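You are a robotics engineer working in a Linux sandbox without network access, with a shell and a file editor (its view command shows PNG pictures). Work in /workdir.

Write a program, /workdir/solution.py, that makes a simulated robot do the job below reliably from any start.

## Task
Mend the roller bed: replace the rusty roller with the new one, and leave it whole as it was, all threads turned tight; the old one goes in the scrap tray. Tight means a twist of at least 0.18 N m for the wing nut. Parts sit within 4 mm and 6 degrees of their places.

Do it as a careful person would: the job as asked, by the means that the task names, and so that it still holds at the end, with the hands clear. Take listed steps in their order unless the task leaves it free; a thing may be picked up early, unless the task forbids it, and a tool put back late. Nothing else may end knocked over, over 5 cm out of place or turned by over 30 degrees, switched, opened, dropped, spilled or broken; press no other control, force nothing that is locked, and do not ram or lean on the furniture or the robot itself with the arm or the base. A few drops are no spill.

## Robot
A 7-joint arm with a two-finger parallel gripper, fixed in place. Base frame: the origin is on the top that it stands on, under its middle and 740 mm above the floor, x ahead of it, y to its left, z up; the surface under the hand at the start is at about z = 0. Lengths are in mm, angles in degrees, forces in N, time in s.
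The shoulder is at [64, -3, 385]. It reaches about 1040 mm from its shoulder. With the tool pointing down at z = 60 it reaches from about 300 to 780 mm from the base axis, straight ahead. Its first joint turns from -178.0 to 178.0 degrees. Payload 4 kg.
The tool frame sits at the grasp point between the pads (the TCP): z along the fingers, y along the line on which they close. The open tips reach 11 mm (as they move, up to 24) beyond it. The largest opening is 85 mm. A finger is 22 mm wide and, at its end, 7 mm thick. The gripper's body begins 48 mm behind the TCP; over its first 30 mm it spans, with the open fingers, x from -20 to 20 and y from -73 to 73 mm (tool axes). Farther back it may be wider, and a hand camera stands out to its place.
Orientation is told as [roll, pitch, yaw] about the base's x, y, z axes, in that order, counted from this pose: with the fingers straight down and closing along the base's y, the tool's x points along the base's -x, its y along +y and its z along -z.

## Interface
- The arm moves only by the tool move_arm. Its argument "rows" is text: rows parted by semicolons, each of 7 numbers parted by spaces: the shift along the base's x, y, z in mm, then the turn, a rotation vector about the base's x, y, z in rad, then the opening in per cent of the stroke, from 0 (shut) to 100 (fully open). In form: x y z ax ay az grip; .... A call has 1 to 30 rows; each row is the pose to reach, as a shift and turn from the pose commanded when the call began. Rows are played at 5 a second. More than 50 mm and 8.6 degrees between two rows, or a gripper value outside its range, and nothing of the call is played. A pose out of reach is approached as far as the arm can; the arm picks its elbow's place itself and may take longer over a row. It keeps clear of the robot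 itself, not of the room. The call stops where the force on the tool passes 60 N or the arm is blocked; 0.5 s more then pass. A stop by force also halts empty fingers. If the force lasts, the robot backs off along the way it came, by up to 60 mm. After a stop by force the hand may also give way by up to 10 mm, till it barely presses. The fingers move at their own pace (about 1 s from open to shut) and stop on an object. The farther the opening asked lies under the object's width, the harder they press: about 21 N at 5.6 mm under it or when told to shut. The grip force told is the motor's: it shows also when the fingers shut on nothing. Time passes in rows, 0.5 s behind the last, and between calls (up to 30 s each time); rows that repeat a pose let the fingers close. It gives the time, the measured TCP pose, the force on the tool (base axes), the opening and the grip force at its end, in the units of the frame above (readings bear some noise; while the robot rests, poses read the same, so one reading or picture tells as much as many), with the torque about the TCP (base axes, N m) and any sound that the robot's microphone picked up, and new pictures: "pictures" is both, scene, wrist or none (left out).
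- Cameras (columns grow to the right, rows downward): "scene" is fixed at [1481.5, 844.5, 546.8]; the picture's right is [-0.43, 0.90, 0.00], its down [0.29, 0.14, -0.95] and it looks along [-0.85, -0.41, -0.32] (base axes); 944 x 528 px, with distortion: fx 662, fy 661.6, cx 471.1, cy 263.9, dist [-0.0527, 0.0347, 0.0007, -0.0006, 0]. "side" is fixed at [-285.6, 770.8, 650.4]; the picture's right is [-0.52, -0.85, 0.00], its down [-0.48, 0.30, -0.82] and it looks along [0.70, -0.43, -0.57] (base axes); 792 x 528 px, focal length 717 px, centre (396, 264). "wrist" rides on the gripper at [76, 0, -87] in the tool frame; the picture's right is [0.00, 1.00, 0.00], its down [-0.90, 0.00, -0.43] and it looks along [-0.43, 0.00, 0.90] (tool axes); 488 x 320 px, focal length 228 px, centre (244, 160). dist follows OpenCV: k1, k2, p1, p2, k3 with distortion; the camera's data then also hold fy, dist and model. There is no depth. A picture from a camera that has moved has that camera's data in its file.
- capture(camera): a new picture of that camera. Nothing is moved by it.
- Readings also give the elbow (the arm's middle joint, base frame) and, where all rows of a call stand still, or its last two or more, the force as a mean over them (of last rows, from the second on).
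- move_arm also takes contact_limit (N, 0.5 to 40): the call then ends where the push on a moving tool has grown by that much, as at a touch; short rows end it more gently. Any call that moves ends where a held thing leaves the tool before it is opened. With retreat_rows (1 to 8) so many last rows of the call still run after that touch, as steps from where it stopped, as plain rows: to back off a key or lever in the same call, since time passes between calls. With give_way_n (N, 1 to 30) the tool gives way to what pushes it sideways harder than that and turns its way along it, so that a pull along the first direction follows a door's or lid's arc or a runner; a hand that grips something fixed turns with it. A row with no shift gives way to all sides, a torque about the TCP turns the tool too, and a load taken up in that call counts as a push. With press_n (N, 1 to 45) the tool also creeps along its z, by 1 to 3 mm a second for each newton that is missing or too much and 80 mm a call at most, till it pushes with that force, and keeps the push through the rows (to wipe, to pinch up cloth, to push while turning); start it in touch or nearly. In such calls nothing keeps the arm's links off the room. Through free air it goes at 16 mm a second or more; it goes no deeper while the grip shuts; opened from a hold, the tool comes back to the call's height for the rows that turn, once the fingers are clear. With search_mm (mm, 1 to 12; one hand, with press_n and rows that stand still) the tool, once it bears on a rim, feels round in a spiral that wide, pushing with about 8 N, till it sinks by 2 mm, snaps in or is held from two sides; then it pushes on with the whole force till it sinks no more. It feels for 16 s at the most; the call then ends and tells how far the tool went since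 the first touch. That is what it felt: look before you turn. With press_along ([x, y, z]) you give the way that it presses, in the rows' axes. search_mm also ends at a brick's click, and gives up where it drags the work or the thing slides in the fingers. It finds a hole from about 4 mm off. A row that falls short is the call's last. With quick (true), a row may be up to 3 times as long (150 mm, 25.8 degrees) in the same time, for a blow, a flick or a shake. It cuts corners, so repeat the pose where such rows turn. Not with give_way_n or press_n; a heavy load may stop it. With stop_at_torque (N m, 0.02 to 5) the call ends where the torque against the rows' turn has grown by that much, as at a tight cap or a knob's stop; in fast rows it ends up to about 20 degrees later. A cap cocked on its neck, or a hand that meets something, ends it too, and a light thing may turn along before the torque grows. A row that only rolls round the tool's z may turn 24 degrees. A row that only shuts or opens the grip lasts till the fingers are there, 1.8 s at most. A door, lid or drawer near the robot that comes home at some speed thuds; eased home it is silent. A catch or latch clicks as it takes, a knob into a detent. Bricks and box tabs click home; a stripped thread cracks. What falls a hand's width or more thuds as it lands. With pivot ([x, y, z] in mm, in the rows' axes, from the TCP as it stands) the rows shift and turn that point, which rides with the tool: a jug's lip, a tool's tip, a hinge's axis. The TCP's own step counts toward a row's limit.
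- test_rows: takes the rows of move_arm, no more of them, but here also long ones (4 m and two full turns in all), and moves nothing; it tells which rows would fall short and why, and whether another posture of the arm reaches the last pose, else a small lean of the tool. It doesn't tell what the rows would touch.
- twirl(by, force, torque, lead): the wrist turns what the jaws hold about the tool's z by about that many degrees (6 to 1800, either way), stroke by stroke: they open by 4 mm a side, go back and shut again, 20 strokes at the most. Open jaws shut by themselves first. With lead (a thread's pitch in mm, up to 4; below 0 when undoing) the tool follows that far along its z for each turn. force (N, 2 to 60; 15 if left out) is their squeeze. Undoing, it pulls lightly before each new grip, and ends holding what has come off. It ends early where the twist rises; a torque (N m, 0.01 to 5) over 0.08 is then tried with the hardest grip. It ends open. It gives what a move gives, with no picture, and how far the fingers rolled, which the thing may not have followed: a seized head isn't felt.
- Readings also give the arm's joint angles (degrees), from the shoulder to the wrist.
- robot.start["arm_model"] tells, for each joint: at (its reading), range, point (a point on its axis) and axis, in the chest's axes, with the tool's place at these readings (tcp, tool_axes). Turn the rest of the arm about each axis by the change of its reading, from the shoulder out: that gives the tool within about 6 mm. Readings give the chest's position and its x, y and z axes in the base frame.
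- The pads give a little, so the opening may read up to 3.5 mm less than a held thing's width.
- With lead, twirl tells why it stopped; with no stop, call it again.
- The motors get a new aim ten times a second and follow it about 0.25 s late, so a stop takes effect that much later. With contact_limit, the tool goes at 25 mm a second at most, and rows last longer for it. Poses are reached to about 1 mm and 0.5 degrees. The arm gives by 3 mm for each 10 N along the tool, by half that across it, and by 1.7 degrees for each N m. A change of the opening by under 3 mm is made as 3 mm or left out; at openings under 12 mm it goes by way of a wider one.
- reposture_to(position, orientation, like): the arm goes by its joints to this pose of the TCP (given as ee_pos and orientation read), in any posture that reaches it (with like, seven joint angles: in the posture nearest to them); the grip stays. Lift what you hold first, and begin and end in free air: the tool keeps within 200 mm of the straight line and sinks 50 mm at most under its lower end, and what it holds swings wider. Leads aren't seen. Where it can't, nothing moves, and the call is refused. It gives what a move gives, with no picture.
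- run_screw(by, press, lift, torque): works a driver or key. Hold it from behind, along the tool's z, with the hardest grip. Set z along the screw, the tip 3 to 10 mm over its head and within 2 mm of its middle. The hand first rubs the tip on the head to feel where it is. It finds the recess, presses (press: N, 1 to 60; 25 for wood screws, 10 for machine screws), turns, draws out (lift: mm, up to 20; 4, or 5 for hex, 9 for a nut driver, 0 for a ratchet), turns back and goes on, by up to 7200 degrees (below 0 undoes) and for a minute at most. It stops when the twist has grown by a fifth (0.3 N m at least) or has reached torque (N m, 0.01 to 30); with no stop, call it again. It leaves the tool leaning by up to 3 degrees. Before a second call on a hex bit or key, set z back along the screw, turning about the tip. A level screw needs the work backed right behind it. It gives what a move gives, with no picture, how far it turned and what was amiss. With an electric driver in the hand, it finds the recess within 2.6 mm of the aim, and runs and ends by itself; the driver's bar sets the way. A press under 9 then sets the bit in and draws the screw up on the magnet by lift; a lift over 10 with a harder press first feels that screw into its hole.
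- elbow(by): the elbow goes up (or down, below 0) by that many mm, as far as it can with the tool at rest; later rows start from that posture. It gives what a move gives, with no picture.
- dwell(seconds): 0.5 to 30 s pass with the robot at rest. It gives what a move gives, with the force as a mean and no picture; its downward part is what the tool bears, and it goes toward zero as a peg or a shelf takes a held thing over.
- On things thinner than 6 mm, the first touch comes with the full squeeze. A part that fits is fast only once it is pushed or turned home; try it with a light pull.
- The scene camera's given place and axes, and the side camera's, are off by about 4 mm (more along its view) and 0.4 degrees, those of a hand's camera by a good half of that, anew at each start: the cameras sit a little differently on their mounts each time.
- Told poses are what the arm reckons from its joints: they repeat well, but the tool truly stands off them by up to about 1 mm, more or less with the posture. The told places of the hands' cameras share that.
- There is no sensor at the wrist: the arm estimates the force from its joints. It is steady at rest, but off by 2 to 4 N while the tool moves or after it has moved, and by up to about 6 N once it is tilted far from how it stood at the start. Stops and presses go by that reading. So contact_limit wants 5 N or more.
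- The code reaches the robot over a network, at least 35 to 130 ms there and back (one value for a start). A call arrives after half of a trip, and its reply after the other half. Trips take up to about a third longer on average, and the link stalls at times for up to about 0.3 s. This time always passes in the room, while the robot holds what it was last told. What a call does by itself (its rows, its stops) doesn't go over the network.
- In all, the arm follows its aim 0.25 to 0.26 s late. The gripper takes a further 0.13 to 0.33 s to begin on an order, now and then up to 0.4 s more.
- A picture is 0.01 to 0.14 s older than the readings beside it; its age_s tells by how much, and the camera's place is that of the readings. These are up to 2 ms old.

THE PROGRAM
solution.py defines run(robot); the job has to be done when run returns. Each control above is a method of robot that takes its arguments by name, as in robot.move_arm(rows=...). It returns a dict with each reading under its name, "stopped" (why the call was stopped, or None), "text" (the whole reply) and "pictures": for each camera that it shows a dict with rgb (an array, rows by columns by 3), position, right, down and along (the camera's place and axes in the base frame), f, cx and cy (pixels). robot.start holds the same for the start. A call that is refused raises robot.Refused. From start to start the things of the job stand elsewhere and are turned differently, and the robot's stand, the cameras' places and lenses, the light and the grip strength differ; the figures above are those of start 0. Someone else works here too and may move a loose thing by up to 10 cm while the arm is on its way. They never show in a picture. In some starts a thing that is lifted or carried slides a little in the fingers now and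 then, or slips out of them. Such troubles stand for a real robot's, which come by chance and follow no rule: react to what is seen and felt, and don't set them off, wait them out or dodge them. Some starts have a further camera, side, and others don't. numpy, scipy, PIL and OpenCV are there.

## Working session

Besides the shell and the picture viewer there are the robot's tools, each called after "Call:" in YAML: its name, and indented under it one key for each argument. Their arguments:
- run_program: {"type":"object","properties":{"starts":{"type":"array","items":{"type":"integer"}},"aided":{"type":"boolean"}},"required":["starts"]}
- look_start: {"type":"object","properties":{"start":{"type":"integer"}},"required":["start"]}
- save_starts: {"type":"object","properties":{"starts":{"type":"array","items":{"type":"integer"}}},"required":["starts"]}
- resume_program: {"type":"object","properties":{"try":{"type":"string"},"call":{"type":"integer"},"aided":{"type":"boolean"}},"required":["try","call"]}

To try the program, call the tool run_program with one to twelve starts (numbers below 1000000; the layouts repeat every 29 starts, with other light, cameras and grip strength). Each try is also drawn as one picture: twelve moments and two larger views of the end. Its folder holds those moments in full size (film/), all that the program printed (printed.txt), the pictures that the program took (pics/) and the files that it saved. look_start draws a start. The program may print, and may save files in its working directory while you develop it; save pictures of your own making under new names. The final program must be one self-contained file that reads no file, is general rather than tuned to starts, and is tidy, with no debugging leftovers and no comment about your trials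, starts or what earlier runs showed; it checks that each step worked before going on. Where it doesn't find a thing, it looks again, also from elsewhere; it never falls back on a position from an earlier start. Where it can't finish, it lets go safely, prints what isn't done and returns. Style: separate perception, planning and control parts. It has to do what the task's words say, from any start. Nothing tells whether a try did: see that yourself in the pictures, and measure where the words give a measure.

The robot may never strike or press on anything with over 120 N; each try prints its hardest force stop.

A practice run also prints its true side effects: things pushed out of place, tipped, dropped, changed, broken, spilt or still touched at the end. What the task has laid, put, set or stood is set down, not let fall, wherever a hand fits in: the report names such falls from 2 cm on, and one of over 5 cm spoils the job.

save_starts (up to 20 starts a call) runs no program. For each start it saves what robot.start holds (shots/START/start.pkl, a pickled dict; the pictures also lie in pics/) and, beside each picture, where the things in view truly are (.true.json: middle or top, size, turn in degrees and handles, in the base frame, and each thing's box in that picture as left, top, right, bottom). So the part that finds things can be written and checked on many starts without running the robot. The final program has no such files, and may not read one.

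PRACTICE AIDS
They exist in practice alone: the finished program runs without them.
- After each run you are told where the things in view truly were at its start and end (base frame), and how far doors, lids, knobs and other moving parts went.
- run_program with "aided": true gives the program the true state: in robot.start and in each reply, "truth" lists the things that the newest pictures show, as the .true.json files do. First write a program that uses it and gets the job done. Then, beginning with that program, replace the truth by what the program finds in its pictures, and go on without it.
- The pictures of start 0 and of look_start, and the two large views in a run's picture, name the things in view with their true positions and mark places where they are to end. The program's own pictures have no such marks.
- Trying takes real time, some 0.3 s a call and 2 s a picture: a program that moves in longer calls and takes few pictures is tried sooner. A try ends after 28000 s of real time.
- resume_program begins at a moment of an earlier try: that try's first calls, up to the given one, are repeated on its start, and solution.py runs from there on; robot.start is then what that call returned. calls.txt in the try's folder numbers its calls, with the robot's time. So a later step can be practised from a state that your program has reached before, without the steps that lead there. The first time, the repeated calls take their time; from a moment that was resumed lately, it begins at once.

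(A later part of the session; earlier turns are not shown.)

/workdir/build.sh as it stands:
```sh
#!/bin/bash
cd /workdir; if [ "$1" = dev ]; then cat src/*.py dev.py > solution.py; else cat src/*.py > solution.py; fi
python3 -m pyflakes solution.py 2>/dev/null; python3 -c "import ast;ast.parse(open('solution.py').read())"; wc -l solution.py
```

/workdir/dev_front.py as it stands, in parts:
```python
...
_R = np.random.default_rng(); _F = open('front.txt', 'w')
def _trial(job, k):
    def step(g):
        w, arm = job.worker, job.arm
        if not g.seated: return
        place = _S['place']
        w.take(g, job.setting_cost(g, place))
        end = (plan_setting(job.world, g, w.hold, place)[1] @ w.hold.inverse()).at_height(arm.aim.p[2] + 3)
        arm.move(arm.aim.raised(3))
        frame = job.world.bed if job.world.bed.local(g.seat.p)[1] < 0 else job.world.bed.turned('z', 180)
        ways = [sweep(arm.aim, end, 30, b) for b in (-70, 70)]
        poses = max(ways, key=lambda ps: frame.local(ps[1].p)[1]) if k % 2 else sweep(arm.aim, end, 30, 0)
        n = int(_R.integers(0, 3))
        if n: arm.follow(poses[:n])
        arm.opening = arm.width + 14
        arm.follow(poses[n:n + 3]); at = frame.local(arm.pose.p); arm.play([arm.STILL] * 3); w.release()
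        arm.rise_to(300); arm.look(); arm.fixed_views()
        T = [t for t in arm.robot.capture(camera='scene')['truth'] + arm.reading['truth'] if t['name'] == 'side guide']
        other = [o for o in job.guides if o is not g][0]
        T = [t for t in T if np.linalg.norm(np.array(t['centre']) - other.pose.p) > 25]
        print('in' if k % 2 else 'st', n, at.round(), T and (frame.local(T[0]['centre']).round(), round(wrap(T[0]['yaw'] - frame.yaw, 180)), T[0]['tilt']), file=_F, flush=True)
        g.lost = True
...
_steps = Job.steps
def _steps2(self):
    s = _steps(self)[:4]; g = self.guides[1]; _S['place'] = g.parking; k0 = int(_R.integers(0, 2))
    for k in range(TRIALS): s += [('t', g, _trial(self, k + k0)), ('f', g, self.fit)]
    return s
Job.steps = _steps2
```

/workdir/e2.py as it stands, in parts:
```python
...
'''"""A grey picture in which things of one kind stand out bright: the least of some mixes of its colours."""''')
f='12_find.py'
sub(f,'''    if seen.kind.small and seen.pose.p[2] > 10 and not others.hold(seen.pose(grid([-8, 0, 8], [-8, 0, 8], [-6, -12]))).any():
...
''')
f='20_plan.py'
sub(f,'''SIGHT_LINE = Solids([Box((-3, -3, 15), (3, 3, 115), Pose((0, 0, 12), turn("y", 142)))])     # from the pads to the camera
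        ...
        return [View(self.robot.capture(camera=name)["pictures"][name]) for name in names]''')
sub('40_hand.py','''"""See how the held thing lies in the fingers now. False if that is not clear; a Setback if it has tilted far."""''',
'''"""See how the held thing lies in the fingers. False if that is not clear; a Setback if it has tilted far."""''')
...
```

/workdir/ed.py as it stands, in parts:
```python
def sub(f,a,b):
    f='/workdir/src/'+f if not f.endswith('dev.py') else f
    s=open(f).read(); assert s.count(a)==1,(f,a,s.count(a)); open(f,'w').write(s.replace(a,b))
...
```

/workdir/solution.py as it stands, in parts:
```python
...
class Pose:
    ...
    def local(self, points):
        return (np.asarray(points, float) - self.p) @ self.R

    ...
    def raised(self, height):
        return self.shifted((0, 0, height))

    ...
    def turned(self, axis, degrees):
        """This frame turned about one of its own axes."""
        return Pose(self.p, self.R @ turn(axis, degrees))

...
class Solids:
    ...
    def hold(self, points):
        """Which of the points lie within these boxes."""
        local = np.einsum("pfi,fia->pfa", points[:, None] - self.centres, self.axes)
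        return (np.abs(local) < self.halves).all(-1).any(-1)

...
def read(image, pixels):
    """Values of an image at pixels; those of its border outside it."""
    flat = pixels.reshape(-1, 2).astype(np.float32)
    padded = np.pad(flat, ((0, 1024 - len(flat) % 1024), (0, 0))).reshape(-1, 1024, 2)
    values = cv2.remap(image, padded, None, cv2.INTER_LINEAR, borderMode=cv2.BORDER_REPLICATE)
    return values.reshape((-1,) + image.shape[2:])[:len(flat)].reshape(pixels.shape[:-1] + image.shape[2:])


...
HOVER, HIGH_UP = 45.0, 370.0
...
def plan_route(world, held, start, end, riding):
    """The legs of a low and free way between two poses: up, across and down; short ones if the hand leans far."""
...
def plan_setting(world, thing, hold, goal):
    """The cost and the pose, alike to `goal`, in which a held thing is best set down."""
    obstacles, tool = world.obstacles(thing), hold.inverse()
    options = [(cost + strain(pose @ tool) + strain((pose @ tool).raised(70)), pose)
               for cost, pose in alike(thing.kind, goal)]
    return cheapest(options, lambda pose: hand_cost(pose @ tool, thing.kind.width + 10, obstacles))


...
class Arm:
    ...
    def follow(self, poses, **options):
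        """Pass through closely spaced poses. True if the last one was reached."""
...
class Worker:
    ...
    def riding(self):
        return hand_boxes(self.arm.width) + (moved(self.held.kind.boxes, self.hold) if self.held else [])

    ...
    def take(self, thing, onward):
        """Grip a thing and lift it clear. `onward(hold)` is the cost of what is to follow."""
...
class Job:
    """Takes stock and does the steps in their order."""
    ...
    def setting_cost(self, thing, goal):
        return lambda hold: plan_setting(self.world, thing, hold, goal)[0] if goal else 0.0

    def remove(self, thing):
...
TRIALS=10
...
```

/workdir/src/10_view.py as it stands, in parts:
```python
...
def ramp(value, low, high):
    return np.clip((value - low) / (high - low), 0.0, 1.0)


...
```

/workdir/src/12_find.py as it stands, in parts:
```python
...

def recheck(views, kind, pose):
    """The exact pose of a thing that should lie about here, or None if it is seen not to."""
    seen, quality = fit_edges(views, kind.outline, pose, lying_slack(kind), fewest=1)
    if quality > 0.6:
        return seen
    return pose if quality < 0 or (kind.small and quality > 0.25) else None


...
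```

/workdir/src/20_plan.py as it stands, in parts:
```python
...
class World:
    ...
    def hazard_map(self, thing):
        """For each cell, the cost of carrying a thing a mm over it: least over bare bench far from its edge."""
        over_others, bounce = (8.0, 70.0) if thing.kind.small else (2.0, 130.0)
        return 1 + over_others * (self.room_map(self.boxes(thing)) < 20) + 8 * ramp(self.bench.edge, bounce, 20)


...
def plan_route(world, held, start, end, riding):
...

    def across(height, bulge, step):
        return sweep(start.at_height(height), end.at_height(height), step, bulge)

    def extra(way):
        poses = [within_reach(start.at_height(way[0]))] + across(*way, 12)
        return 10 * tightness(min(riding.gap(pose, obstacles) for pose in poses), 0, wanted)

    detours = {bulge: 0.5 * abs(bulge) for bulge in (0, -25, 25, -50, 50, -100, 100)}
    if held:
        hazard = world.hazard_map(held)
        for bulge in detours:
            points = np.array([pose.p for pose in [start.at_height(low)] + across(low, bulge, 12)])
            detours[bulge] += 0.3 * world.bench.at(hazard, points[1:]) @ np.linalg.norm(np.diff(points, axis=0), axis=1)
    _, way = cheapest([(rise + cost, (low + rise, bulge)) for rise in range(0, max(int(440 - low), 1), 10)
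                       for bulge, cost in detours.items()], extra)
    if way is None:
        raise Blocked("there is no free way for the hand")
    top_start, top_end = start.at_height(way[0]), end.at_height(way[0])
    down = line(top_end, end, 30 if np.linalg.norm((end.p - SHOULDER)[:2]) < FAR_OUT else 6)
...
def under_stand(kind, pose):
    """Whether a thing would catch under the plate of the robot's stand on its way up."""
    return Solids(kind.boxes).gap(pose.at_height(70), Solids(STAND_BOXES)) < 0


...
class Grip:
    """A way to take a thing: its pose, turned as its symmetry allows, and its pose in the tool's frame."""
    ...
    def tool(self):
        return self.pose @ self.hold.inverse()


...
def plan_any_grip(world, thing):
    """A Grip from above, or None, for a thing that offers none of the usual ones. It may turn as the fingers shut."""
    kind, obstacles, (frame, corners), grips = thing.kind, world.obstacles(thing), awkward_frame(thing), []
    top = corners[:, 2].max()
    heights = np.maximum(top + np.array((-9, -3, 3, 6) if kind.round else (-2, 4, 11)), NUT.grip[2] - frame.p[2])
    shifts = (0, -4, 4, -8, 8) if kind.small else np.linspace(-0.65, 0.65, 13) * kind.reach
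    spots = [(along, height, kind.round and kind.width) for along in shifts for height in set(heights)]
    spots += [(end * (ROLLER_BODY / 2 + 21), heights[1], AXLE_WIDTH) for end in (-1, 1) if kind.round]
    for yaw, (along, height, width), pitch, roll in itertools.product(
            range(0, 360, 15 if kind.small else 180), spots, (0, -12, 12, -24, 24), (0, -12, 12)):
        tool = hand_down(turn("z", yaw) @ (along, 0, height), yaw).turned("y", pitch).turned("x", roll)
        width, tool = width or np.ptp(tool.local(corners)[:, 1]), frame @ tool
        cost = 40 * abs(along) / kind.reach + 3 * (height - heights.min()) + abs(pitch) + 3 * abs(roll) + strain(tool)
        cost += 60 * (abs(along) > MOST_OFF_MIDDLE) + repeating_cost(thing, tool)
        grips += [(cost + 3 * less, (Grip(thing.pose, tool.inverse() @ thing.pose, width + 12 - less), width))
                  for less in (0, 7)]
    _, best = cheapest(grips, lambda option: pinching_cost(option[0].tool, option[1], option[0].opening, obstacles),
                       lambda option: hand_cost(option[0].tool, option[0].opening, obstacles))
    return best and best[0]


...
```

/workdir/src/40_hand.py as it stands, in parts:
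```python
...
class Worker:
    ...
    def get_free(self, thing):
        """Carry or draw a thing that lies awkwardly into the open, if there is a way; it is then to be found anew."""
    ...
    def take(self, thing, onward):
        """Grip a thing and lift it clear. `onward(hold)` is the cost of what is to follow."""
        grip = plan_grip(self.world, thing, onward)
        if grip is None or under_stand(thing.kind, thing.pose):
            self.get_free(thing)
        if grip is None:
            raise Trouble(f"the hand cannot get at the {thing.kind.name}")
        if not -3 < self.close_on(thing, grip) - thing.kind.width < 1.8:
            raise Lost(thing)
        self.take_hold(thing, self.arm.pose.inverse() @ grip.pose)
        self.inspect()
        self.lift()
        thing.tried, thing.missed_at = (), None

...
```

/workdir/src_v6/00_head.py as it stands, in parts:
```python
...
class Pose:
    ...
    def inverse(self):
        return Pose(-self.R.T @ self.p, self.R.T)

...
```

Call:
run_program:
  starts: [187,188,189,192,194,196]
  aided: true

```text
start 187: the program ran to its end; ended at 704 s after 366 calls; force stops 0; side effects: bed guide1 on the floor; picture: runs/057_start187/film.png
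truly, at the start (base frame, mm): roller middle [229.0, -342.0, 47.0], turned -45.0 degrees; roller middle [274.0, -387.0, 47.0], turned -45.0 degrees; new roller middle [147.0, -232.0, 27.0], turned -45.0 degrees; roller middle [365.0, -478.0, 47.0], turned -45.0 degrees; side guide middle [230.0, -477.0, 68.0], turned -45.0 degrees; side guide middle [364.0, -343.0, 68.0], turned -45.0 degrees; gauge bridge middle [297.0, -410.0, 97.0], turned -45.0 degrees; wing nut middle [230.0, -477.0, 123.0], turned -45.0 degrees; wing nut middle [364.0, -343.0, 123.0], turned -45.0 degrees; rusty roller middle [320.0, -433.0, 47.0], turned -45.0 degrees; bed scrap top [565.0, -712.0, 4.0], turned -13.0 degrees; leaflet middle [488.0, -144.0, 133.0], turned -30.0 degrees
truly, at the end (base frame, mm): roller middle [229.0, -342.0, 47.0], turned -45.0 degrees; roller middle [274.0, -387.0, 47.0], turned -45.0 degrees; new roller middle [147.0, -232.0, 27.0], turned -45.0 degrees; roller middle [365.0, -478.0, 47.0], turned -45.0 degrees; side guide middle [-124.0, -1008.0, -726.0], turned -36.0 degrees; side guide middle [641.0, -403.0, 14.0], turned 52.0 degrees; gauge bridge middle [457.0, -299.0, 15.0], turned -120.0 degrees; wing nut middle [145.0, -458.0, 11.0], turned -136.0 degrees; wing nut middle [584.0, -378.0, 11.0], turned -103.0 degrees; rusty roller middle [320.0, -433.0, 47.0], turned -45.0 degrees; bed scrap top [565.0, -712.0, 4.0], turned -13.0 degrees; leaflet middle [488.0, -144.0, 133.0], turned -30.0 degrees
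Stopped: the side guide is nowhere to be seen. Not done: f; t; f; t; f; t; f; t; f; t; f; t; f; t; f; t; f.
locate side guide #235; back #255; locate side guide #299; back #359 calls 361 t 703.9

start 188: the program ran to its end; ended at 602 s after 298 calls; force stops 0; side effects: bed guide1 on the floor; picture: runs/057_start188/film.png
truly, at the start (base frame, mm): roller middle [236.0, 335.0, 47.0], turned 45.0 degrees; roller middle [281.0, 380.0, 47.0], turned 45.0 degrees; new roller middle [126.0, 253.0, 27.0], turned 45.0 degrees; roller middle [372.0, 471.0, 47.0], turned 45.0 degrees; side guide middle [371.0, 336.0, 68.0], turned 45.0 degrees; side guide middle [237.0, 470.0, 68.0], turned 45.0 degrees; gauge bridge middle [304.0, 403.0, 97.0], turned 45.0 degrees; wing nut middle [371.0, 336.0, 123.0], turned 45.0 degrees; wing nut middle [237.0, 470.0, 123.0], turned 45.0 degrees; rusty roller middle [327.0, 426.0, 47.0], turned 45.0 degrees; bed scrap top [496.0, 731.0, 4.0], turned 72.0 degrees
truly, at the end (base frame, mm): roller middle [237.0, 336.0, 47.0], turned 45.0 degrees; roller middle [281.0, 380.0, 47.0], turned 45.0 degrees; new roller middle [126.0, 253.0, 27.0], turned 45.0 degrees; roller middle [372.0, 471.0, 47.0], turned 45.0 degrees; side guide middle [169.0, 540.0, 14.0], turned 45.0 degrees; gauge bridge middle [-40.0, 332.0, 15.0], turned 120.0 degrees; wing nut middle [361.0, 250.0, 11.0], turned 138.0 degrees; wing nut middle [264.0, 683.0, 11.0], turned 130.0 degrees; rusty roller middle [327.0, 426.0, 47.0], turned 45.0 degrees; bed scrap top [496.0, 731.0, 4.0], turned 72.0 degrees; leaflet middle [-3.0, 588.0, 133.0], turned 47.0 degrees; scrap tray middle [496.0, 731.0, 20.0], turned 72.0 degrees
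Stopped: the side guide is nowhere to be seen. Not done: f; t; f; t; f; t; f; t; f; t; f; t; f; t; f; t; f; t; f.
locate side guide #240; back #294 calls 296 t 602.4

start 189: the program ran to its end; ended at 1506 s after 945 calls; force stops 0; side effects: none; picture: runs/057_start189/film.png
truly, at the start (base frame, mm): roller middle [201.0, 300.0, 47.0], turned 45.0 degrees; roller middle [246.0, 345.0, 47.0], turned 45.0 degrees; new roller middle [66.0, 435.0, 19.0], turned -23.0 degrees; roller middle [336.0, 436.0, 47.0], turned 45.0 degrees; side guide middle [336.0, 301.0, 68.0], turned 45.0 degrees; side guide middle [201.0, 435.0, 68.0], turned 45.0 degrees; gauge bridge middle [269.0, 368.0, 97.0], turned 45.0 degrees; wing nut middle [336.0, 301.0, 123.0], turned 45.0 degrees; wing nut middle [201.0, 435.0, 123.0], turned 45.0 degrees; rusty roller middle [291.0, 390.0, 47.0], turned 45.0 degrees; bed scrap top [414.0, 637.0, 4.0], turned 28.0 degrees
truly, at the end (base frame, mm): roller middle [201.0, 300.0, 47.0], turned 45.0 degrees; roller middle [246.0, 346.0, 47.0], turned 45.0 degrees; new roller middle [66.0, 435.0, 19.0], turned -23.0 degrees; roller middle [337.0, 436.0, 47.0], turned 45.0 degrees; side guide middle [336.0, 301.0, 68.0], turned 45.0 degrees; side guide middle [173.0, 543.0, 14.0], turned 67.0 degrees; gauge bridge middle [-123.0, 296.0, 15.0], turned 75.0 degrees; wing nut middle [325.0, 215.0, 11.0], turned 115.0 degrees; wing nut middle [124.0, 575.0, 11.0], turned 44.0 degrees; rusty roller middle [292.0, 391.0, 47.0], turned 45.0 degrees; bed scrap top [413.0, 642.0, 4.0], turned 28.0 degrees; scrap tray middle [413.0, 642.0, 20.0], turned 28.0 degrees
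The roller bed is mended.
locate side guide #256; stand_up side guide #265; locate side guide #286; locate side guide #343; stand_up side guide #352; locate side guide #376; locate side guide #425; stand_up side guide #434; locate side guide #455; locate side guide #513; DROP side guide i #534 z167; back #534; locate side guide #536; locate side guide #588; locate side guide #633; locate side guide #680; locate side guide #724; locate side guide #767; stand_up side guide #776; locate side guide #798; locate side guide #847; stand_up side guide #856; locate side guide #878; back #913 calls 916 t 1506.4

start 192: the program ran to its end; ended at 2186 s after 1209 calls; force stops 0; side effects: none; picture: runs/057_start192/film.png
truly, at the start (base frame, mm): roller middle [655.0, -188.0, 47.0], turned 135.0 degrees; roller middle [610.0, -143.0, 47.0], turned 135.0 degrees; new roller middle [737.0, -298.0, 27.0], turned 135.0 degrees; roller middle [519.0, -52.0, 47.0], turned 135.0 degrees; side guide middle [654.0, -53.0, 68.0], turned 135.0 degrees; side guide middle [520.0, -187.0, 68.0], turned 135.0 degrees; gauge bridge middle [587.0, -120.0, 97.0], turned 135.0 degrees; wing nut middle [654.0, -53.0, 123.0], turned 135.0 degrees; wing nut middle [520.0, -187.0, 123.0], turned 135.0 degrees; rusty roller middle [564.0, -97.0, 47.0], turned 135.0 degrees; bed scrap top [345.0, 140.0, 4.0], turned 117.0 degrees; scrap tray middle [345.0, 140.0, 20.0], turned 117.0 degrees
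truly, at the end (base frame, mm): roller middle [654.0, -187.0, 47.0], turned 135.0 degrees; roller middle [609.0, -142.0, 47.0], turned 135.0 degrees; new roller middle [737.0, -298.0, 27.0], turned 135.0 degrees; roller middle [519.0, -54.0, 47.0], turned -45.0 degrees; side guide middle [655.0, -52.0, 68.0], turned 135.0 degrees; side guide middle [666.0, -448.0, 14.0], turned -150.0 degrees; gauge bridge middle [531.0, -319.0, 15.0], turned 38.0 degrees; wing nut middle [739.0, -71.0, 11.0], turned -136.0 degrees; wing nut middle [441.0, -200.0, 11.0], turned -136.0 degrees; rusty roller middle [564.0, -97.0, 47.0], turned 135.0 degrees; bed scrap top [345.0, 140.0, 4.0], turned 117.0 degrees; leaflet middle [357.0, -326.0, 133.0], turned 128.0 degrees; scrap tray middle [345.0, 140.0, 20.0], turned 117.0 degrees
The roller bed is mended.
locate side guide #246; locate side guide #290; stand_up side guide #299; back #304; locate side guide #305; stand_up side guide #314; back #318; locate side guide #319; stand_up side guide #328; back #336; locate side guide #338; stand_up side guide #347; back #355; locate side guide #357; stand_up side guide #366; back #370; locate side guide #371; stand_up side guide #380; back #388; locate side guide #390; stand_up side guide #399; back #407; locate side guide #409; stand_up side guide #418; locate side guide #439; locate side guide #487; stand_up side guide #496; locate side guide #518; locate side guide #572; stand_up side guide #581; locate side guide #601; locate side guide #651; locate side guide #700; locate side guide #745; locate side guide #789; back #812; locate side guide #865; locate side guide #909; stand_up side guide #918; back #922; locate side guide #923; stand_up side guide #932; back #936; locate side guide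 #937; stand_up side guide #946; back #954; locate side guide #956; stand_up side guide #965; back #973; locate side guide #975; stand_up side guide #984; back #992; locate side guide #994; stand_up side guide #1003; back #1011; locate side guide #1013; stand_up side guide #1022; back #1030; locate side guide #1032; stand_up side guide #1041; back #1049; locate side guide #1051; stand_up side guide #1060; back #1068; locate side guide #1070; stand_up side guide #1079; back #1087; locate side guide #1089; stand_up side guide #1098; back #1106; locate side guide #1108; back #1132; REPOSTURE #1156; back #1177 calls 1180 t 2185.5

start 194: the program ran to its end; ended at 748 s after 380 calls; force stops 0; side effects: bed guide1 on the floor; picture: runs/057_start194/film.png
truly, at the start (base frame, mm): roller middle [236.0, 335.0, 47.0], turned 45.0 degrees; roller middle [281.0, 380.0, 47.0], turned 45.0 degrees; new roller middle [197.0, 253.0, 22.0], turned 54.0 degrees; roller middle [372.0, 471.0, 47.0], turned 45.0 degrees; side guide middle [371.0, 336.0, 68.0], turned 45.0 degrees; side guide middle [237.0, 470.0, 68.0], turned 45.0 degrees; gauge bridge middle [304.0, 403.0, 97.0], turned 45.0 degrees; wing nut middle [371.0, 336.0, 123.0], turned 45.0 degrees; wing nut middle [237.0, 470.0, 123.0], turned 45.0 degrees; rusty roller middle [327.0, 426.0, 47.0], turned 45.0 degrees; bed scrap top [488.0, 729.0, 4.0], turned 63.0 degrees
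truly, at the end (base frame, mm): roller middle [236.0, 335.0, 47.0], turned 45.0 degrees; roller middle [281.0, 380.0, 47.0], turned 45.0 degrees; new roller middle [197.0, 253.0, 22.0], turned 54.0 degrees; roller middle [373.0, 471.0, 47.0], turned 45.0 degrees; side guide middle [1475.0, 54.0, -726.0], turned 5.0 degrees; side guide middle [208.0, 588.0, 14.0], turned 53.0 degrees; gauge bridge middle [-31.0, 346.0, 15.0], turned 98.0 degrees; wing nut middle [360.0, 251.0, 11.0], turned 139.0 degrees; wing nut middle [72.0, 435.0, 11.0], turned 45.0 degrees; rusty roller middle [327.0, 426.0, 47.0], turned 45.0 degrees; bed scrap top [488.0, 729.0, 4.0], turned 63.0 degrees; leaflet middle [67.0, 647.0, 133.0], turned 50.0 degrees; scrap tray middle [488.0, 729.0, 20.0], turned 63.0 degrees
Stopped: the side guide is nowhere to be seen. Not done: f; t; f; t; f; t; f; t; f; t; f; t; f; t; f; t; f.
locate side guide #250; back #270; locate side guide #319; back #373 calls 375 t 747.9

start 196: the program ran to its end; ended at 1325 s after 855 calls; force stops 0; side effects: none; picture: runs/057_start196/film.png
truly, at the start (base frame, mm): roller middle [655.0, -117.0, 47.0], turned 135.0 degrees; roller middle [610.0, -72.0, 47.0], turned 135.0 degrees; new roller middle [737.0, -228.0, 27.0], turned 135.0 degrees; roller middle [519.0, 18.0, 47.0], turned 135.0 degrees; side guide middle [654.0, 18.0, 68.0], turned 135.0 degrees; side guide middle [520.0, -117.0, 68.0], turned 135.0 degrees; gauge bridge middle [587.0, -49.0, 97.0], turned 135.0 degrees; wing nut middle [654.0, 18.0, 123.0], turned 135.0 degrees; wing nut middle [520.0, -117.0, 123.0], turned 135.0 degrees; rusty roller middle [564.0, -27.0, 47.0], turned 135.0 degrees; bed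 scrap top [366.0, 133.0, 4.0], turned 141.0 degrees; scrap tray middle [366.0, 133.0, 20.0], turned 141.0 degrees
truly, at the end (base frame, mm): roller middle [655.0, -118.0, 47.0], turned 135.0 degrees; roller middle [609.0, -72.0, 47.0], turned 135.0 degrees; new roller middle [737.0, -228.0, 27.0], turned 135.0 degrees; roller middle [518.0, 18.0, 47.0], turned -45.0 degrees; side guide middle [656.0, 18.0, 68.0], turned 135.0 degrees; side guide middle [451.0, -186.0, 14.0], turned 135.0 degrees; gauge bridge middle [642.0, -386.0, 15.0], turned 112.0 degrees; wing nut middle [737.0, -2.0, 11.0], turned -135.0 degrees; wing nut middle [561.0, -346.0, 11.0], turned 134.0 degrees; rusty roller middle [565.0, -25.0, 47.0], turned 135.0 degrees; bed scrap top [360.0, 138.0, 4.0], turned 143.0 degrees; scrap tray middle [360.0, 138.0, 20.0], turned 143.0 degrees
The roller bed is mended.
locate side guide #247; stand_up side guide #256; locate side guide #276; locate side guide #326; locate side guide #369; stand_up side guide #378; DROP side guide i #391 z157; back #391; locate side guide #393; stand_up side guide #402; locate side guide #422; locate side guide #471; back #491; locate side guide #538; locate side guide #582; locate side guide #626; locate side guide #670; locate side guide #714; locate side guide #757; stand_up side guide #766; locate side guide #788; back #823 calls 826 t 1324.7
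```

```bash
cd /workdir && for s in 187 188 189 192 194 196; do echo == $s; sed 's/array//g' runs/057_start$s/front.txt; done
```

```text
== 187
in 0 [ 25. -46. 166.] (([ 12., -69.,  80.]), -8, 0)
st 1 [ 71. -72. 165.] (([ 127., -720., -726.]), 9, 180)
== 188
st 1 [ 72. -68. 166.] (([ 473., -974., -727.]), -90, 90)
== 189
in 0 [ 58. -59. 169.] (([ 33., -50.,  78.]), 7, 90)
st 1 [116. -87. 168.] (([206., -43.,  47.]), -43, 79)
in 0 [ 57. -59. 168.] (([ 28., -52.,  78.]), 6, 90)
st 1 [116. -87. 169.] (([ 66., -58.,  80.]), -18, 180)
in 1 [ 77. -48. 168.] (([ 31., -73.,  80.]), 2, 180)
st 2 [144. -85. 169.] (([214., -44.,  47.]), -42, 16)
in 2 [ 96. -38. 168.] (([ 63., -51.,  80.]), 4, 0)
st 1 [115. -87. 168.] (([ 89., -59.,  80.]), -11, 180)
in 0 [ 57. -58. 168.] (([ 21., -17.,  78.]), -2, 90)
st 0 [ 86. -90. 168.] (([ 62., -58.,  78.]), -6, 90)
== 192
in 2 [ 54. -12. 166.] (([ 28., -55.,  80.]), 14, 0)
st 2 [ 93. -65. 167.] (([134., -58.,  62.]), 57, 63)
in 0 [ 31. -41. 166.] (([  6., -60.,  78.]), -6, 90)
st 0 [ 56. -78. 166.] (([ 48., -56.,  78.]), 2, 90)
in 1 [ 43. -26. 166.] (([ 18., -71.,  80.]), 16, 0)
st 1 [ 74. -72. 167.] (([192., -21.,  51.]), 42, 16)
in 2 [ 55. -12. 166.] (([ 35., -34.,  80.]), 20, 0)
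st 2 [ 92. -64. 167.] (([141., -65.,  62.]), 38, 57)
in 1 [ 43. -25. 166.] (([ 18., -63.,  80.]), 11, 0)
st 2 [ 92. -65. 166.] (([134., -61.,  63.]), 55, 62)
== 194
in 0 [ 26. -39. 166.] (([ 13., -65.,  80.]), -8, 0)
st 2 [ 90. -57. 167.] (([  576., -1077.,  -726.]), -40, 0)
== 196
st 1 [ 60. -71. 166.] (([ 67., -57.,  79.]), 8, 90)
in 1 [ 33. -20. 166.] (([ 16., -44.,  81.]), 17, 0)
st 0 [ 46. -77. 167.] (([ 38., -60.,  79.]), -2, 90)
in 0 [ 25. -37. 166.] (([  6., -63.,  81.]), 10, 0)
st 1 [ 61. -71. 166.] (([ 94., -64.,  81.]), -7, 0)
in 2 [ 44.  -6. 166.] (([ 22., -37.,  81.]), 21, 0)
st 1 [ 60. -72. 166.] (([110., -60.,  79.]), 6, 10)
in 1 [ 33. -20. 166.] (([ 14., -61.,  81.]), 11, 0)
st 1 [ 61. -71. 167.] (([ 72., -59.,  81.]), 3, 0)
in 0 [ 24. -37. 167.] (([  0., -71.,  79.]), -3, 90)
```

```bash
cd /workdir
sed -n '/locate side guide #290/,/stand_up side guide #418/p' runs/057_start192/log.txt | grep -v "! Lost\|> take\|back_off" | cut -c1-150 | head -48; python3 wp.py 057_start192 2>/dev/null | head -3; cat wp.py | head -12
```

```text
> locate side guide #290
  = TOPPLED [537.   17.7  51.9][  -4.9   17.5 -167.8] ERR [ 0.7 -1.1  1.3] yaw 0.2 tilt 63
> stand_up side guide #299
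    still_there #304 False q0.51 [537.   17.7  51.9][  -4.9   17.5 -167.8] ERR [ 0.7 -1.1  1.3] yaw 0.2 tilt 63
> locate side guide #305
  = TOPPLED [536.1  16.   53.1][   0.7   17.6 -167.8] ERR [-0.5 -1.6  2.5] yaw 0.2 tilt 63
> stand_up side guide #314
    still_there #318 False q0.40 [536.1  16.   53.1][   0.7   17.6 -167.8] ERR [-0.5 -1.6  2.5] yaw 0.2 tilt 63
> locate side guide #319
  = TOPPLED [537.   16.3  51.5][   2.6   17.5 -167.8] ERR [ 0.3 -0.9  1. ] yaw 0.2 tilt 63
> stand_up side guide #328
    still_there #332 True q0.44 [537.   16.3  51.5][   2.6   17.5 -167.8] ERR [ 0.3 -0.9  1. ] yaw 0.2 tilt 63
    still_there #335 True q0.51 [537.   16.3  51.5][   2.6   17.5 -167.8] ERR [ 0.3 -0.9  1. ] yaw 0.2 tilt 63
> locate side guide #338
  = TOPPLED [536.4  15.3  53.3][   1.    17.6 -167.1] ERR [-1.2 -2.3  2.7] yaw -0.1 tilt 63
> stand_up side guide #347
    still_there #351 True q0.52 [536.4  15.3  53.3][   1.    17.6 -167.1] ERR [-1.2 -2.3  2.7] yaw -0.1 tilt 63
    still_there #354 True q0.51 [536.4  15.3  53.3][   1.    17.6 -167.1] ERR [-1.2 -2.3  2.7] yaw -0.1 tilt 63
  SHORT #356 [548.4  22.9 112.5][179.4 -17.7  12.6] t: 688.9 | ee_pos: [548.4, 22.9, 112.5] | orientation: [0.6, 17.7, -167.4] | force: [1.5, -0.3, -2
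  SHORT #357 [538.1  17.3 144.7][178.9 -17.5  12.8] t: 691.4 | ee_pos: [538.1, 17.3, 144.7] | orientation: [1.1, 17.5, -167.2] | force: [1.3, -1.1, -3
> locate side guide #357
  = TOPPLED [529.7  15.7  50.1][  -0.1   16.7 -168.7] ERR [-0.7 -1.   1.6] yaw 0.3 tilt 63
> stand_up side guide #366
    still_there #370 False q0.50 [529.7  15.7  50.1][  -0.1   16.7 -168.7] ERR [-0.7 -1.   1.6] yaw 0.3 tilt 63
> locate side guide #371
  = TOPPLED [530.5  15.5  49.5][   1.3   16.8 -168.7] ERR [ 0.  -1.   0.9] yaw 0.3 tilt 63
> stand_up side guide #380
    still_there #384 True q0.45 [530.5  15.5  49.5][   1.3   16.8 -168.7] ERR [ 0.  -1.   0.9] yaw 0.3 tilt 63
    still_there #387 True q0.50 [530.5  15.5  49.5][   1.3   16.8 -168.7] ERR [ 0.  -1.   0.9] yaw 0.3 tilt 63
  SHORT #389 [516.1  18.1 100.6][179.  -17.   11.9] t: 764.5 | ee_pos: [516.1, 18.1, 100.6] | orientation: [1.0, 17.0, -168.1] | force: [0.7, -0.8, -1
  SHORT #390 [504.6  11.7 133.7][178.7 -16.9  11.1] t: 766.9 | ee_pos: [504.6, 11.7, 133.7] | orientation: [1.3, 16.9, -168.9] | force: [1.8, -1.5, -2
> locate side guide #390
  = TOPPLED [528.8  14.4  49. ][   1.1   16.7 -167.6] ERR [-0.6 -1.1  0.5] yaw -0.6 tilt 63
> stand_up side guide #399
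    still_there #403 True q0.46 [528.8  14.4  49. ][   1.1   16.7 -167.6] ERR [-0.6 -1.1  0.5] yaw -0.6 tilt 63
    still_there #406 True q0.49 [528.8  14.4  49. ][   1.1   16.7 -167.6] ERR [-0.6 -1.1  0.5] yaw -0.6 tilt 63
  SHORT #408 [514.4  15.3 100.5][178.9 -16.8  12.7] t: 805.8 | ee_pos: [514.4, 15.3, 100.5] | orientation: [1.1, 16.8, -167.3] | force: [0.0, -0.6, -2
> locate side guide #409
  SHORT #410 [503.2  10.9 133.6][178.8 -16.8  12.3] t: 810.1 | ee_pos: [503.2, 10.9, 133.6] | orientation: [1.2, 16.8, -167.7] | force: [0.4, -0.3, -2
  = TOPPLED [527.9  17.9  47.9][ -17.    16.2 -167.5] ERR [ 0.5 -1.2 -1.1] yaw -0.5 tilt 63
> stand_up side guide #418
000 [458. 293. 374.] | 006 [ 584. -102.  370.] | 009 [ 584. -118.  370.] | 011 [ 584. -118.  370.] | 014 [ 584. -119.  369.] | 018 [654. -52. 172.] | 021 [ 519. -185.  172.] | 025 [346. 141. 290.] | 031 [653. -51. 183.] | 125 [738. -71.  71.] | 128 [738. -71.  25.] | 135 [ 519. -185.  182.] | 222 [ 441. -200.   70.] | 225 [ 441. -200.   26.] | 235 [ 597. -108.  114.] | 237 [ 597. -108.  165.] | 241 [ 540. -331.   79.] | 244 [ 540. -331.   32.] | 258 [ 519. -185.   86.] | 260 [ 518. -186.  165.] | 264 [ 666. -447.   76.] | 267 [ 665. -448.   32.] | 277 [653. -51.  84.] | 279 [653. -51. 163.] | 285 [555. -72. 299.] | 292 [556. -73. 279.] | 295 [605. -62. 255.] | 297 [604. -62. 256.] | 302 [605. -60. 140.] | 305 [605. -61.  95.] | 307 [605. -61.  95.] | 309 [605. -61. 130.] | 312 [654. -50. 165.] | 315 [654. -52.  83.] | 318 [654. -51. 124.] | 326 [653. -52.  84.] | 328 [653. -51. 163.] | 334 [566.  -7. 300.] | 341 [568.  -9. 280.] | 344 [541.  15. 225.] | 346 [541.  14. 225.] | 352 [512.   5. 135.] | 357 [536.  19. 280.] | 360 [534.  17. 244.] | 362 [534.  16. 244.] | 367 [510.  12. 135.] | 372 [536.  17. 280.] | 375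 [585.  36. 235.] | 378 [585.  35. 235.] | 382 [510.  15. 133.] | 385 [524.  16.  90.] | 392 [536.  17. 280.] | 396 [533.  15. 247.] | 398 [533.  14. 247.] | 402 [538.  18. 144.] | 405 [551.  20. 101.] | 413 [536.  16. 279.] | 416 [573.  31. 236.] | 418 [572.  31. 235.] | 422 [505.  11. 134.] | 427 [529.  18. 279.] | 431 [573.  31. 238.] | 433 [572.  31. 238.] | 437 [504.  13. 134.] | 440 [517.  15.  91.] | 447 [530.  17. 280.] | 451 [571.  30. 237.] | 453 [571.  30. 238.] | 457 [503.  11. 134.] | 460 [516.  14.  91.] | 467 [529.  16. 280.] | 471 [526.  14. 244.] | 473 [525.  13. 244.] | 477 [553.  -2. 139.] | 480 [548.  10.  96.] | 482 [548.  10.  96.] | 484 [548.  10. 151.] | 504 [566. -98. 279.] | 507 [566. -92. 256.] | 509 [566. -92. 256.] | 513 [566. -90. 140.] | 516 [566. -92.  96.] | 518 [566. -92.  96.] | 520 [567. -92. 130.] | 523 [653. -51. 166.] | 527 [654. -51.  84.] | 530 [654. -51. 125.] | 537 [654. -52.  84.] | 539 [653. -52. 163.] | 544 [593. -68. 300.] | 551 [593. -69. 279.] | 554 [624. -73. 256.] | 556 [624. -73. 256.] | 560 [643. -97. 151.] | 563 [643. -96. 107.] | 565 [643. -96. 107.] | 567 [643. -96. 142.] | 589 [ 560. -105.  279.] | 592 [ 559. -104.  255.] | 594 [ 560. -104.  255.] | 598 [ 559. -103.  140.] | 601 [ 560. -103.   96.] | 603 [ 560. -103.   96.] | 605 [ 560. -103.  131.] | 608 [653. -50. 165.] | 612 [654. -51. 138.] | 614 [654. -51. 142.] | 617 [654. -51.  84.] | 620 [654. -51. 126.] | 627 [654. -51.  84.] | 629 [654. -51. 163.] | 634 [602. -23. 300.] | 641 [603. -26. 280.] | 644 [591. -46. 257.] | 646 [591. -46. 257.] | 650 [588. -46. 152.] | 653 [590. -45. 108.] | 655 [590. -45. 108.] | 657 [590. -45. 143.] | 677 [ 547. -115.  279.] | 680 [ 547. -116.  255.] | 682 [ 547. -116.  255.] | 686 [ 547. -114.  140.] | 689 [ 548. -115.   96.]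 | 691 [ 548. -115.   96.] | 693 [ 548. -115.  130.] | 696 [653. -51. 166.] | 699 [654. -51.  84.] | 702 [654. -51. 124.] | 709 [653. -51.  84.] | 712 [653. -51. 163.] | 718 [574. -70. 300.] | 725 [574. -71. 280.] | 728 [624. -56. 256.] | 730 [624. -56. 256.] | 734 [624. -55. 140.] | 737 [624. -56.  96.] | 739 [624. -56.  96.] | 741 [624. -56. 162.] | 744 [654. -51. 165.] | 747 [654. -51. 138.] | 749 [655. -52. 142.] | 752 [655. -52.  84.] | 755 [654. -52. 125.] | 762 [653. -51.  84.] | 765 [653. -51. 163.] | 771 [584. -15. 300.] | 778 [585. -16. 280.] | 781 [471.  32. 231.] | 783 [470.  33. 230.] | 788 [452.  42. 109.] | 791 [463.  33.  67.] | 793 [463.  33.  67.] | 795 [463.  34. 112.] | 798 [653. -51. 167.] | 801 [655. -51.  85.] | 804 [655. -52. 126.] | 811 [653. -50.  84.] | 814 [653. -51. 163.] | 820 [556. -71. 299.] | 827 [557. -72. 279.] | 830 [585. -71. 256.] | 832 [585. -71. 256.] | 836 [585. -69. 141.] | 839 [585. -70.  96.] | 841 [585. -70.  96.] | 843 [585. -71. 130.] | 846 [653. -51. 165.] | 849 [654. -51.  84.] | 852 [654. -51. 125.] | 859 [653. -51.  84.] | 861 [653. -51. 162.] | 868 [566.  -7. 300.] | 875 [567.  -9. 279.] | 878 [537.  23. 236.] | 880 [537.  23. 236.] | 887 [502.  76.  91.] | 890 [507.  42.  64.] | 892 [506.  41.  65.] | 894 [506.  43. 124.] | 907 [414.  18.  73.] | 910 [414.  17.  29.] | 916 [434.  33.  75.] | 919 [434.  33.  30.] | 922 [435.  34.  30.] | 924 [434.  33.  65.] | 927 [653. -52. 166.] | 930 [655. -52.  84.] | 933 [654. -52. 125.] | 940 [653. -51.  84.] | 942 [653. -52. 163.] | 948 [574. -70. 300.] | 955 [575. -72. 280.] | 958 [617. -62. 256.] | 960 [616. -61. 256.] | 964 [616. -62. 140.] | 967 [617. -61.  95.] | 969 [617. -61.  95.] | 971 [617. -61. 130.] | 974 [653. -51. 165.] | 977 [654. -51.  83.] | 980 [654. -52. 123.]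 | 987 [653. -51.  84.] | 989 [653. -52. 162.] | 995 [567.  -7. 300.] | 100 [568.  -8. 280.] | 100 [540.  17. 238.] | 100 [540.  17. 239.] | 101 [513.  12. 135.] | 101 [538.  19. 280.] | 101 [551.  28. 230.] | 102 [551.  28. 230.] | 102 [512.  18. 134.] | 103 [539.  18. 279.] | 103 [538.  20. 241.] | 103 [537.  19. 241.] | 104 [511.  14. 136.] | 104 [525.  16.  93.] | 105 [538.  18. 279.] | 105 [536.  19. 241.] | 105 [536.  18. 241.] | 105 [538.  18. 143.] | 106 [552.  20. 101.] | 106 [536.  18. 279.] | 107 [578.  32. 238.] | 107 [579.  31. 238.] | 107 [517.  16. 134.] | 108 [522.  17.  89.] | 108 [535.  18. 280.] | 109 [534.  18. 242.] | 109 [534.  17. 242.] | 109 [537.  18. 143.] | 110 [550.  20. 101.] | 110 [535.  17. 280.] | 111 [575.  31. 238.] | 111 [574.  30. 237.] | 111 [514.  16. 134.] | 112 [520.  16.  89.] | 112 [533.  17. 280.] | 113 [554.  25. 237.] | 113 [554.  25. 237.] | 113 [535.  19. 141.] | 114 [548.  20.  98.] | 114 [533.  17. 280.] | 115 [529.  15. 247.] | 115 [529.  15. 247.] | 115 [507.  12. 134.] | 115 [520.  14.  91.] | 116 [533.  16. 280.] | 117 [575.  31. 239.] | 117 [574.  31. 239.] | 117 [514.  14. 133.] | 117 [520.  14.  89.] | 118 [532.  16. 279.] | 118 [531.  15. 243.] | 119 [530.  14. 243.] | 119 [535.  17. 143.] | 119 [548.  19. 100.] | 120 [532.  15. 279.] | 120 [534.  13. 236.] | 121 [533.  13. 236.] | 121 [483.  25. 108.] | 122 [500.  12.  68.] | 122 [500.  12.  68.] | 122 [499.  12. 103.] | 123 [432.  16.  74.] | 124 [431.  16.  29.] | 125 [450.  33.  75.] | 125 [451.  33.  30.] | 126 [451.  33.  30.] | 126 [450.  34.  65.] | 126 [653. -51. 165.] | 126 [655. -52.  84.] | 127 [655. -52. 125.] | import sys,glob,json,os,numpy as np
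d=sorted(glob.glob('runs/%s*'%sys.argv[1]))[0]
for f in sorted(glob.glob(d+'/pics/*_wrist.json'),key=lambda f:int(os.path.basename(f).split('_')[0])):
    j=json.load(open(f)); R=np.array([j['right'],j['down'],j['along']]).T
    M=np.array([[0,1,0],[-.9,0,-.43],[-.43,0,.9]]).T
    T=R@np.linalg.inv(M); p=np.array(j['position'])-T@[76,0,-87]
    print(os.path.basename(f)[:3],p.round(),end=' | ')
```

```bash
cd /workdir && cat > e3.py <<'E'
from ed import sub
f='20_plan.py'
sub(f,'''    detours = {bulge: 0.5 * abs(bulge) for bulge in (0, -25, 25, -50, 50, -100, 100)}
    if held:
        hazard = world.hazard_map(held)
''','''    detours = {bulge: 0.5 * abs(bulge) for bulge in range(-100, 101, 25)}
    if held:    # a long part that fell on the bed's outer rail could glance off it and over the bench's edge
        hazard = world.hazard_map(held) + (0 if held.kind.small else 10 * ramp(world.bench.edge, 200, 100))
''')
sub(f,'''        grips += [(cost + 3 * less, (Grip(thing.pose, tool.inverse() @ thing.pose, width + 12 - less), width))
                  for less in (0, 7)]
''','''        grips += [(cost + more, (Grip(thing.pose, tool.inverse() @ thing.pose, width + spare), width))
                  for more, spare in ((0, 20), (12, 12), (33, 5))]
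''')
sub('12_find.py','''    return pose if quality < 0 or (kind.small and quality > 0.25) else None
''','''    return pose if quality < 0 or (quality > 0.25 and (kind.small or propped(kind, pose))) else None
''')
sub('12_find.py','''def recheck(views, kind, pose):''','''def propped(kind, pose):
    """Whether a part lies aslant on other things. It may then be rolled further than its outline shows."""
    return not kind.round and pose.tilt > 6


def recheck(views, kind, pose):''')
sub('40_hand.py','''        if grip is None or under_stand(thing.kind, thing.pose):
            self.get_free(thing)
''','''        eludes = propped(thing.kind, thing.pose) and len(thing.tried) % 2
        if grip is None or eludes or under_stand(thing.kind, thing.pose):
            self.get_free(thing)
''')
E
PYTHONPATH=. python3 e3.py && ./build.sh >/dev/null && time python3 t57.py 7
```

```text
  0 park  200  -16 -90 edge 103  | -69/ 9  -43/19  -19/29 L256 z133 | -69/ 9  -43/19  -19/29 L256 z133
  1 park  283  -78  38 edge 101  | -72/ 3  -49/ 5  -27/ 8 L356 z133 | -72/ 3  -49/ 5  -27/ 8 L356 z133
  3 park -310  256 -75 edge 104  | -65/ 4  -36/ 8   -8/12 L499 z133 | -65/ 4  -36/ 8   -8/12 L499 z133
  4 park -248  176   0 edge 103  | -70/ 0  -44/ 0  -19/ 0 L371 z133 | -70/ 0  -44/ 0  -19/ 0 L371 z133
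  6 park -226  204   8 edge 101  | -66/ 1  -37/ 1   -9/ 2 L388 z133 | -66/ 1  -37/ 1   -9/ 2 L388 z133
  7 park  198    6 -90 edge 104  | -71/11  -47/21  -26/33 L239 z133 | -71/11  -47/21  -26/33 L239 z133
  8 park  204   -0 -90 edge 104  | -67/ 9  -40/18  -15/29 L267 z133 | -67/ 9  -40/18  -15/29 L267 z133
real	2m24.830s
user	2m22.529s
sys	0m2.972s
```

```bash
cd /workdir && python3 - <<'E'
s=open('dev_front.py').read()
a=s.index("        place = _S['place']"); b=s.index("        if n: arm.follow")
s=s[:a]+'''        place = _S['place'][g]
        w.take(g, job.setting_cost(g, place))
        end = (plan_setting(job.world, g, w.hold, place)[1] @ w.hold.inverse()).raised(HOVER)
        front = job.guides[1]
        frame = job.world.bed if job.world.bed.local(front.seat.p)[1] < 0 else job.world.bed.turned('z', 180)
        legs = plan_route(job.world, g, arm.aim, end, w.riding())
        if len(legs) > 2: arm.follow(legs[0])
        poses = legs[-2]; poses = poses + poses[-1:] * 2
        n = int(_R.integers(0, min(len(poses) - 3, 8)))
'''+s[b:]
s=s.replace("print('in' if k % 2 else 'st', n,","print('F' if g is front else 'B', n, len(poses) - 2,")
a=s.index("def _steps2")
s=s[:a]+'''def _steps2(self):
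    s = _steps(self); out = s[:3]; _S['place'] = {g: g.parking for g in self.guides}
    def park(g):
        g.parking = _S['place'][g]; self.remove(g)
    for g, count in zip(self.guides, TRIALS):
        for k in range(count): out += [('t', g, _trial(self, k)), ('f', g, self.fit)]
        out += [('p', g, park)]
    return out
Job.steps = _steps2
'''
open('dev_front.py','w').write(s)
E
./build.sh dev; echo "TRIALS=(3,6)" >> solution.py; cat dev_front.py >> solution.py
```

```text
2487 solution.py
```

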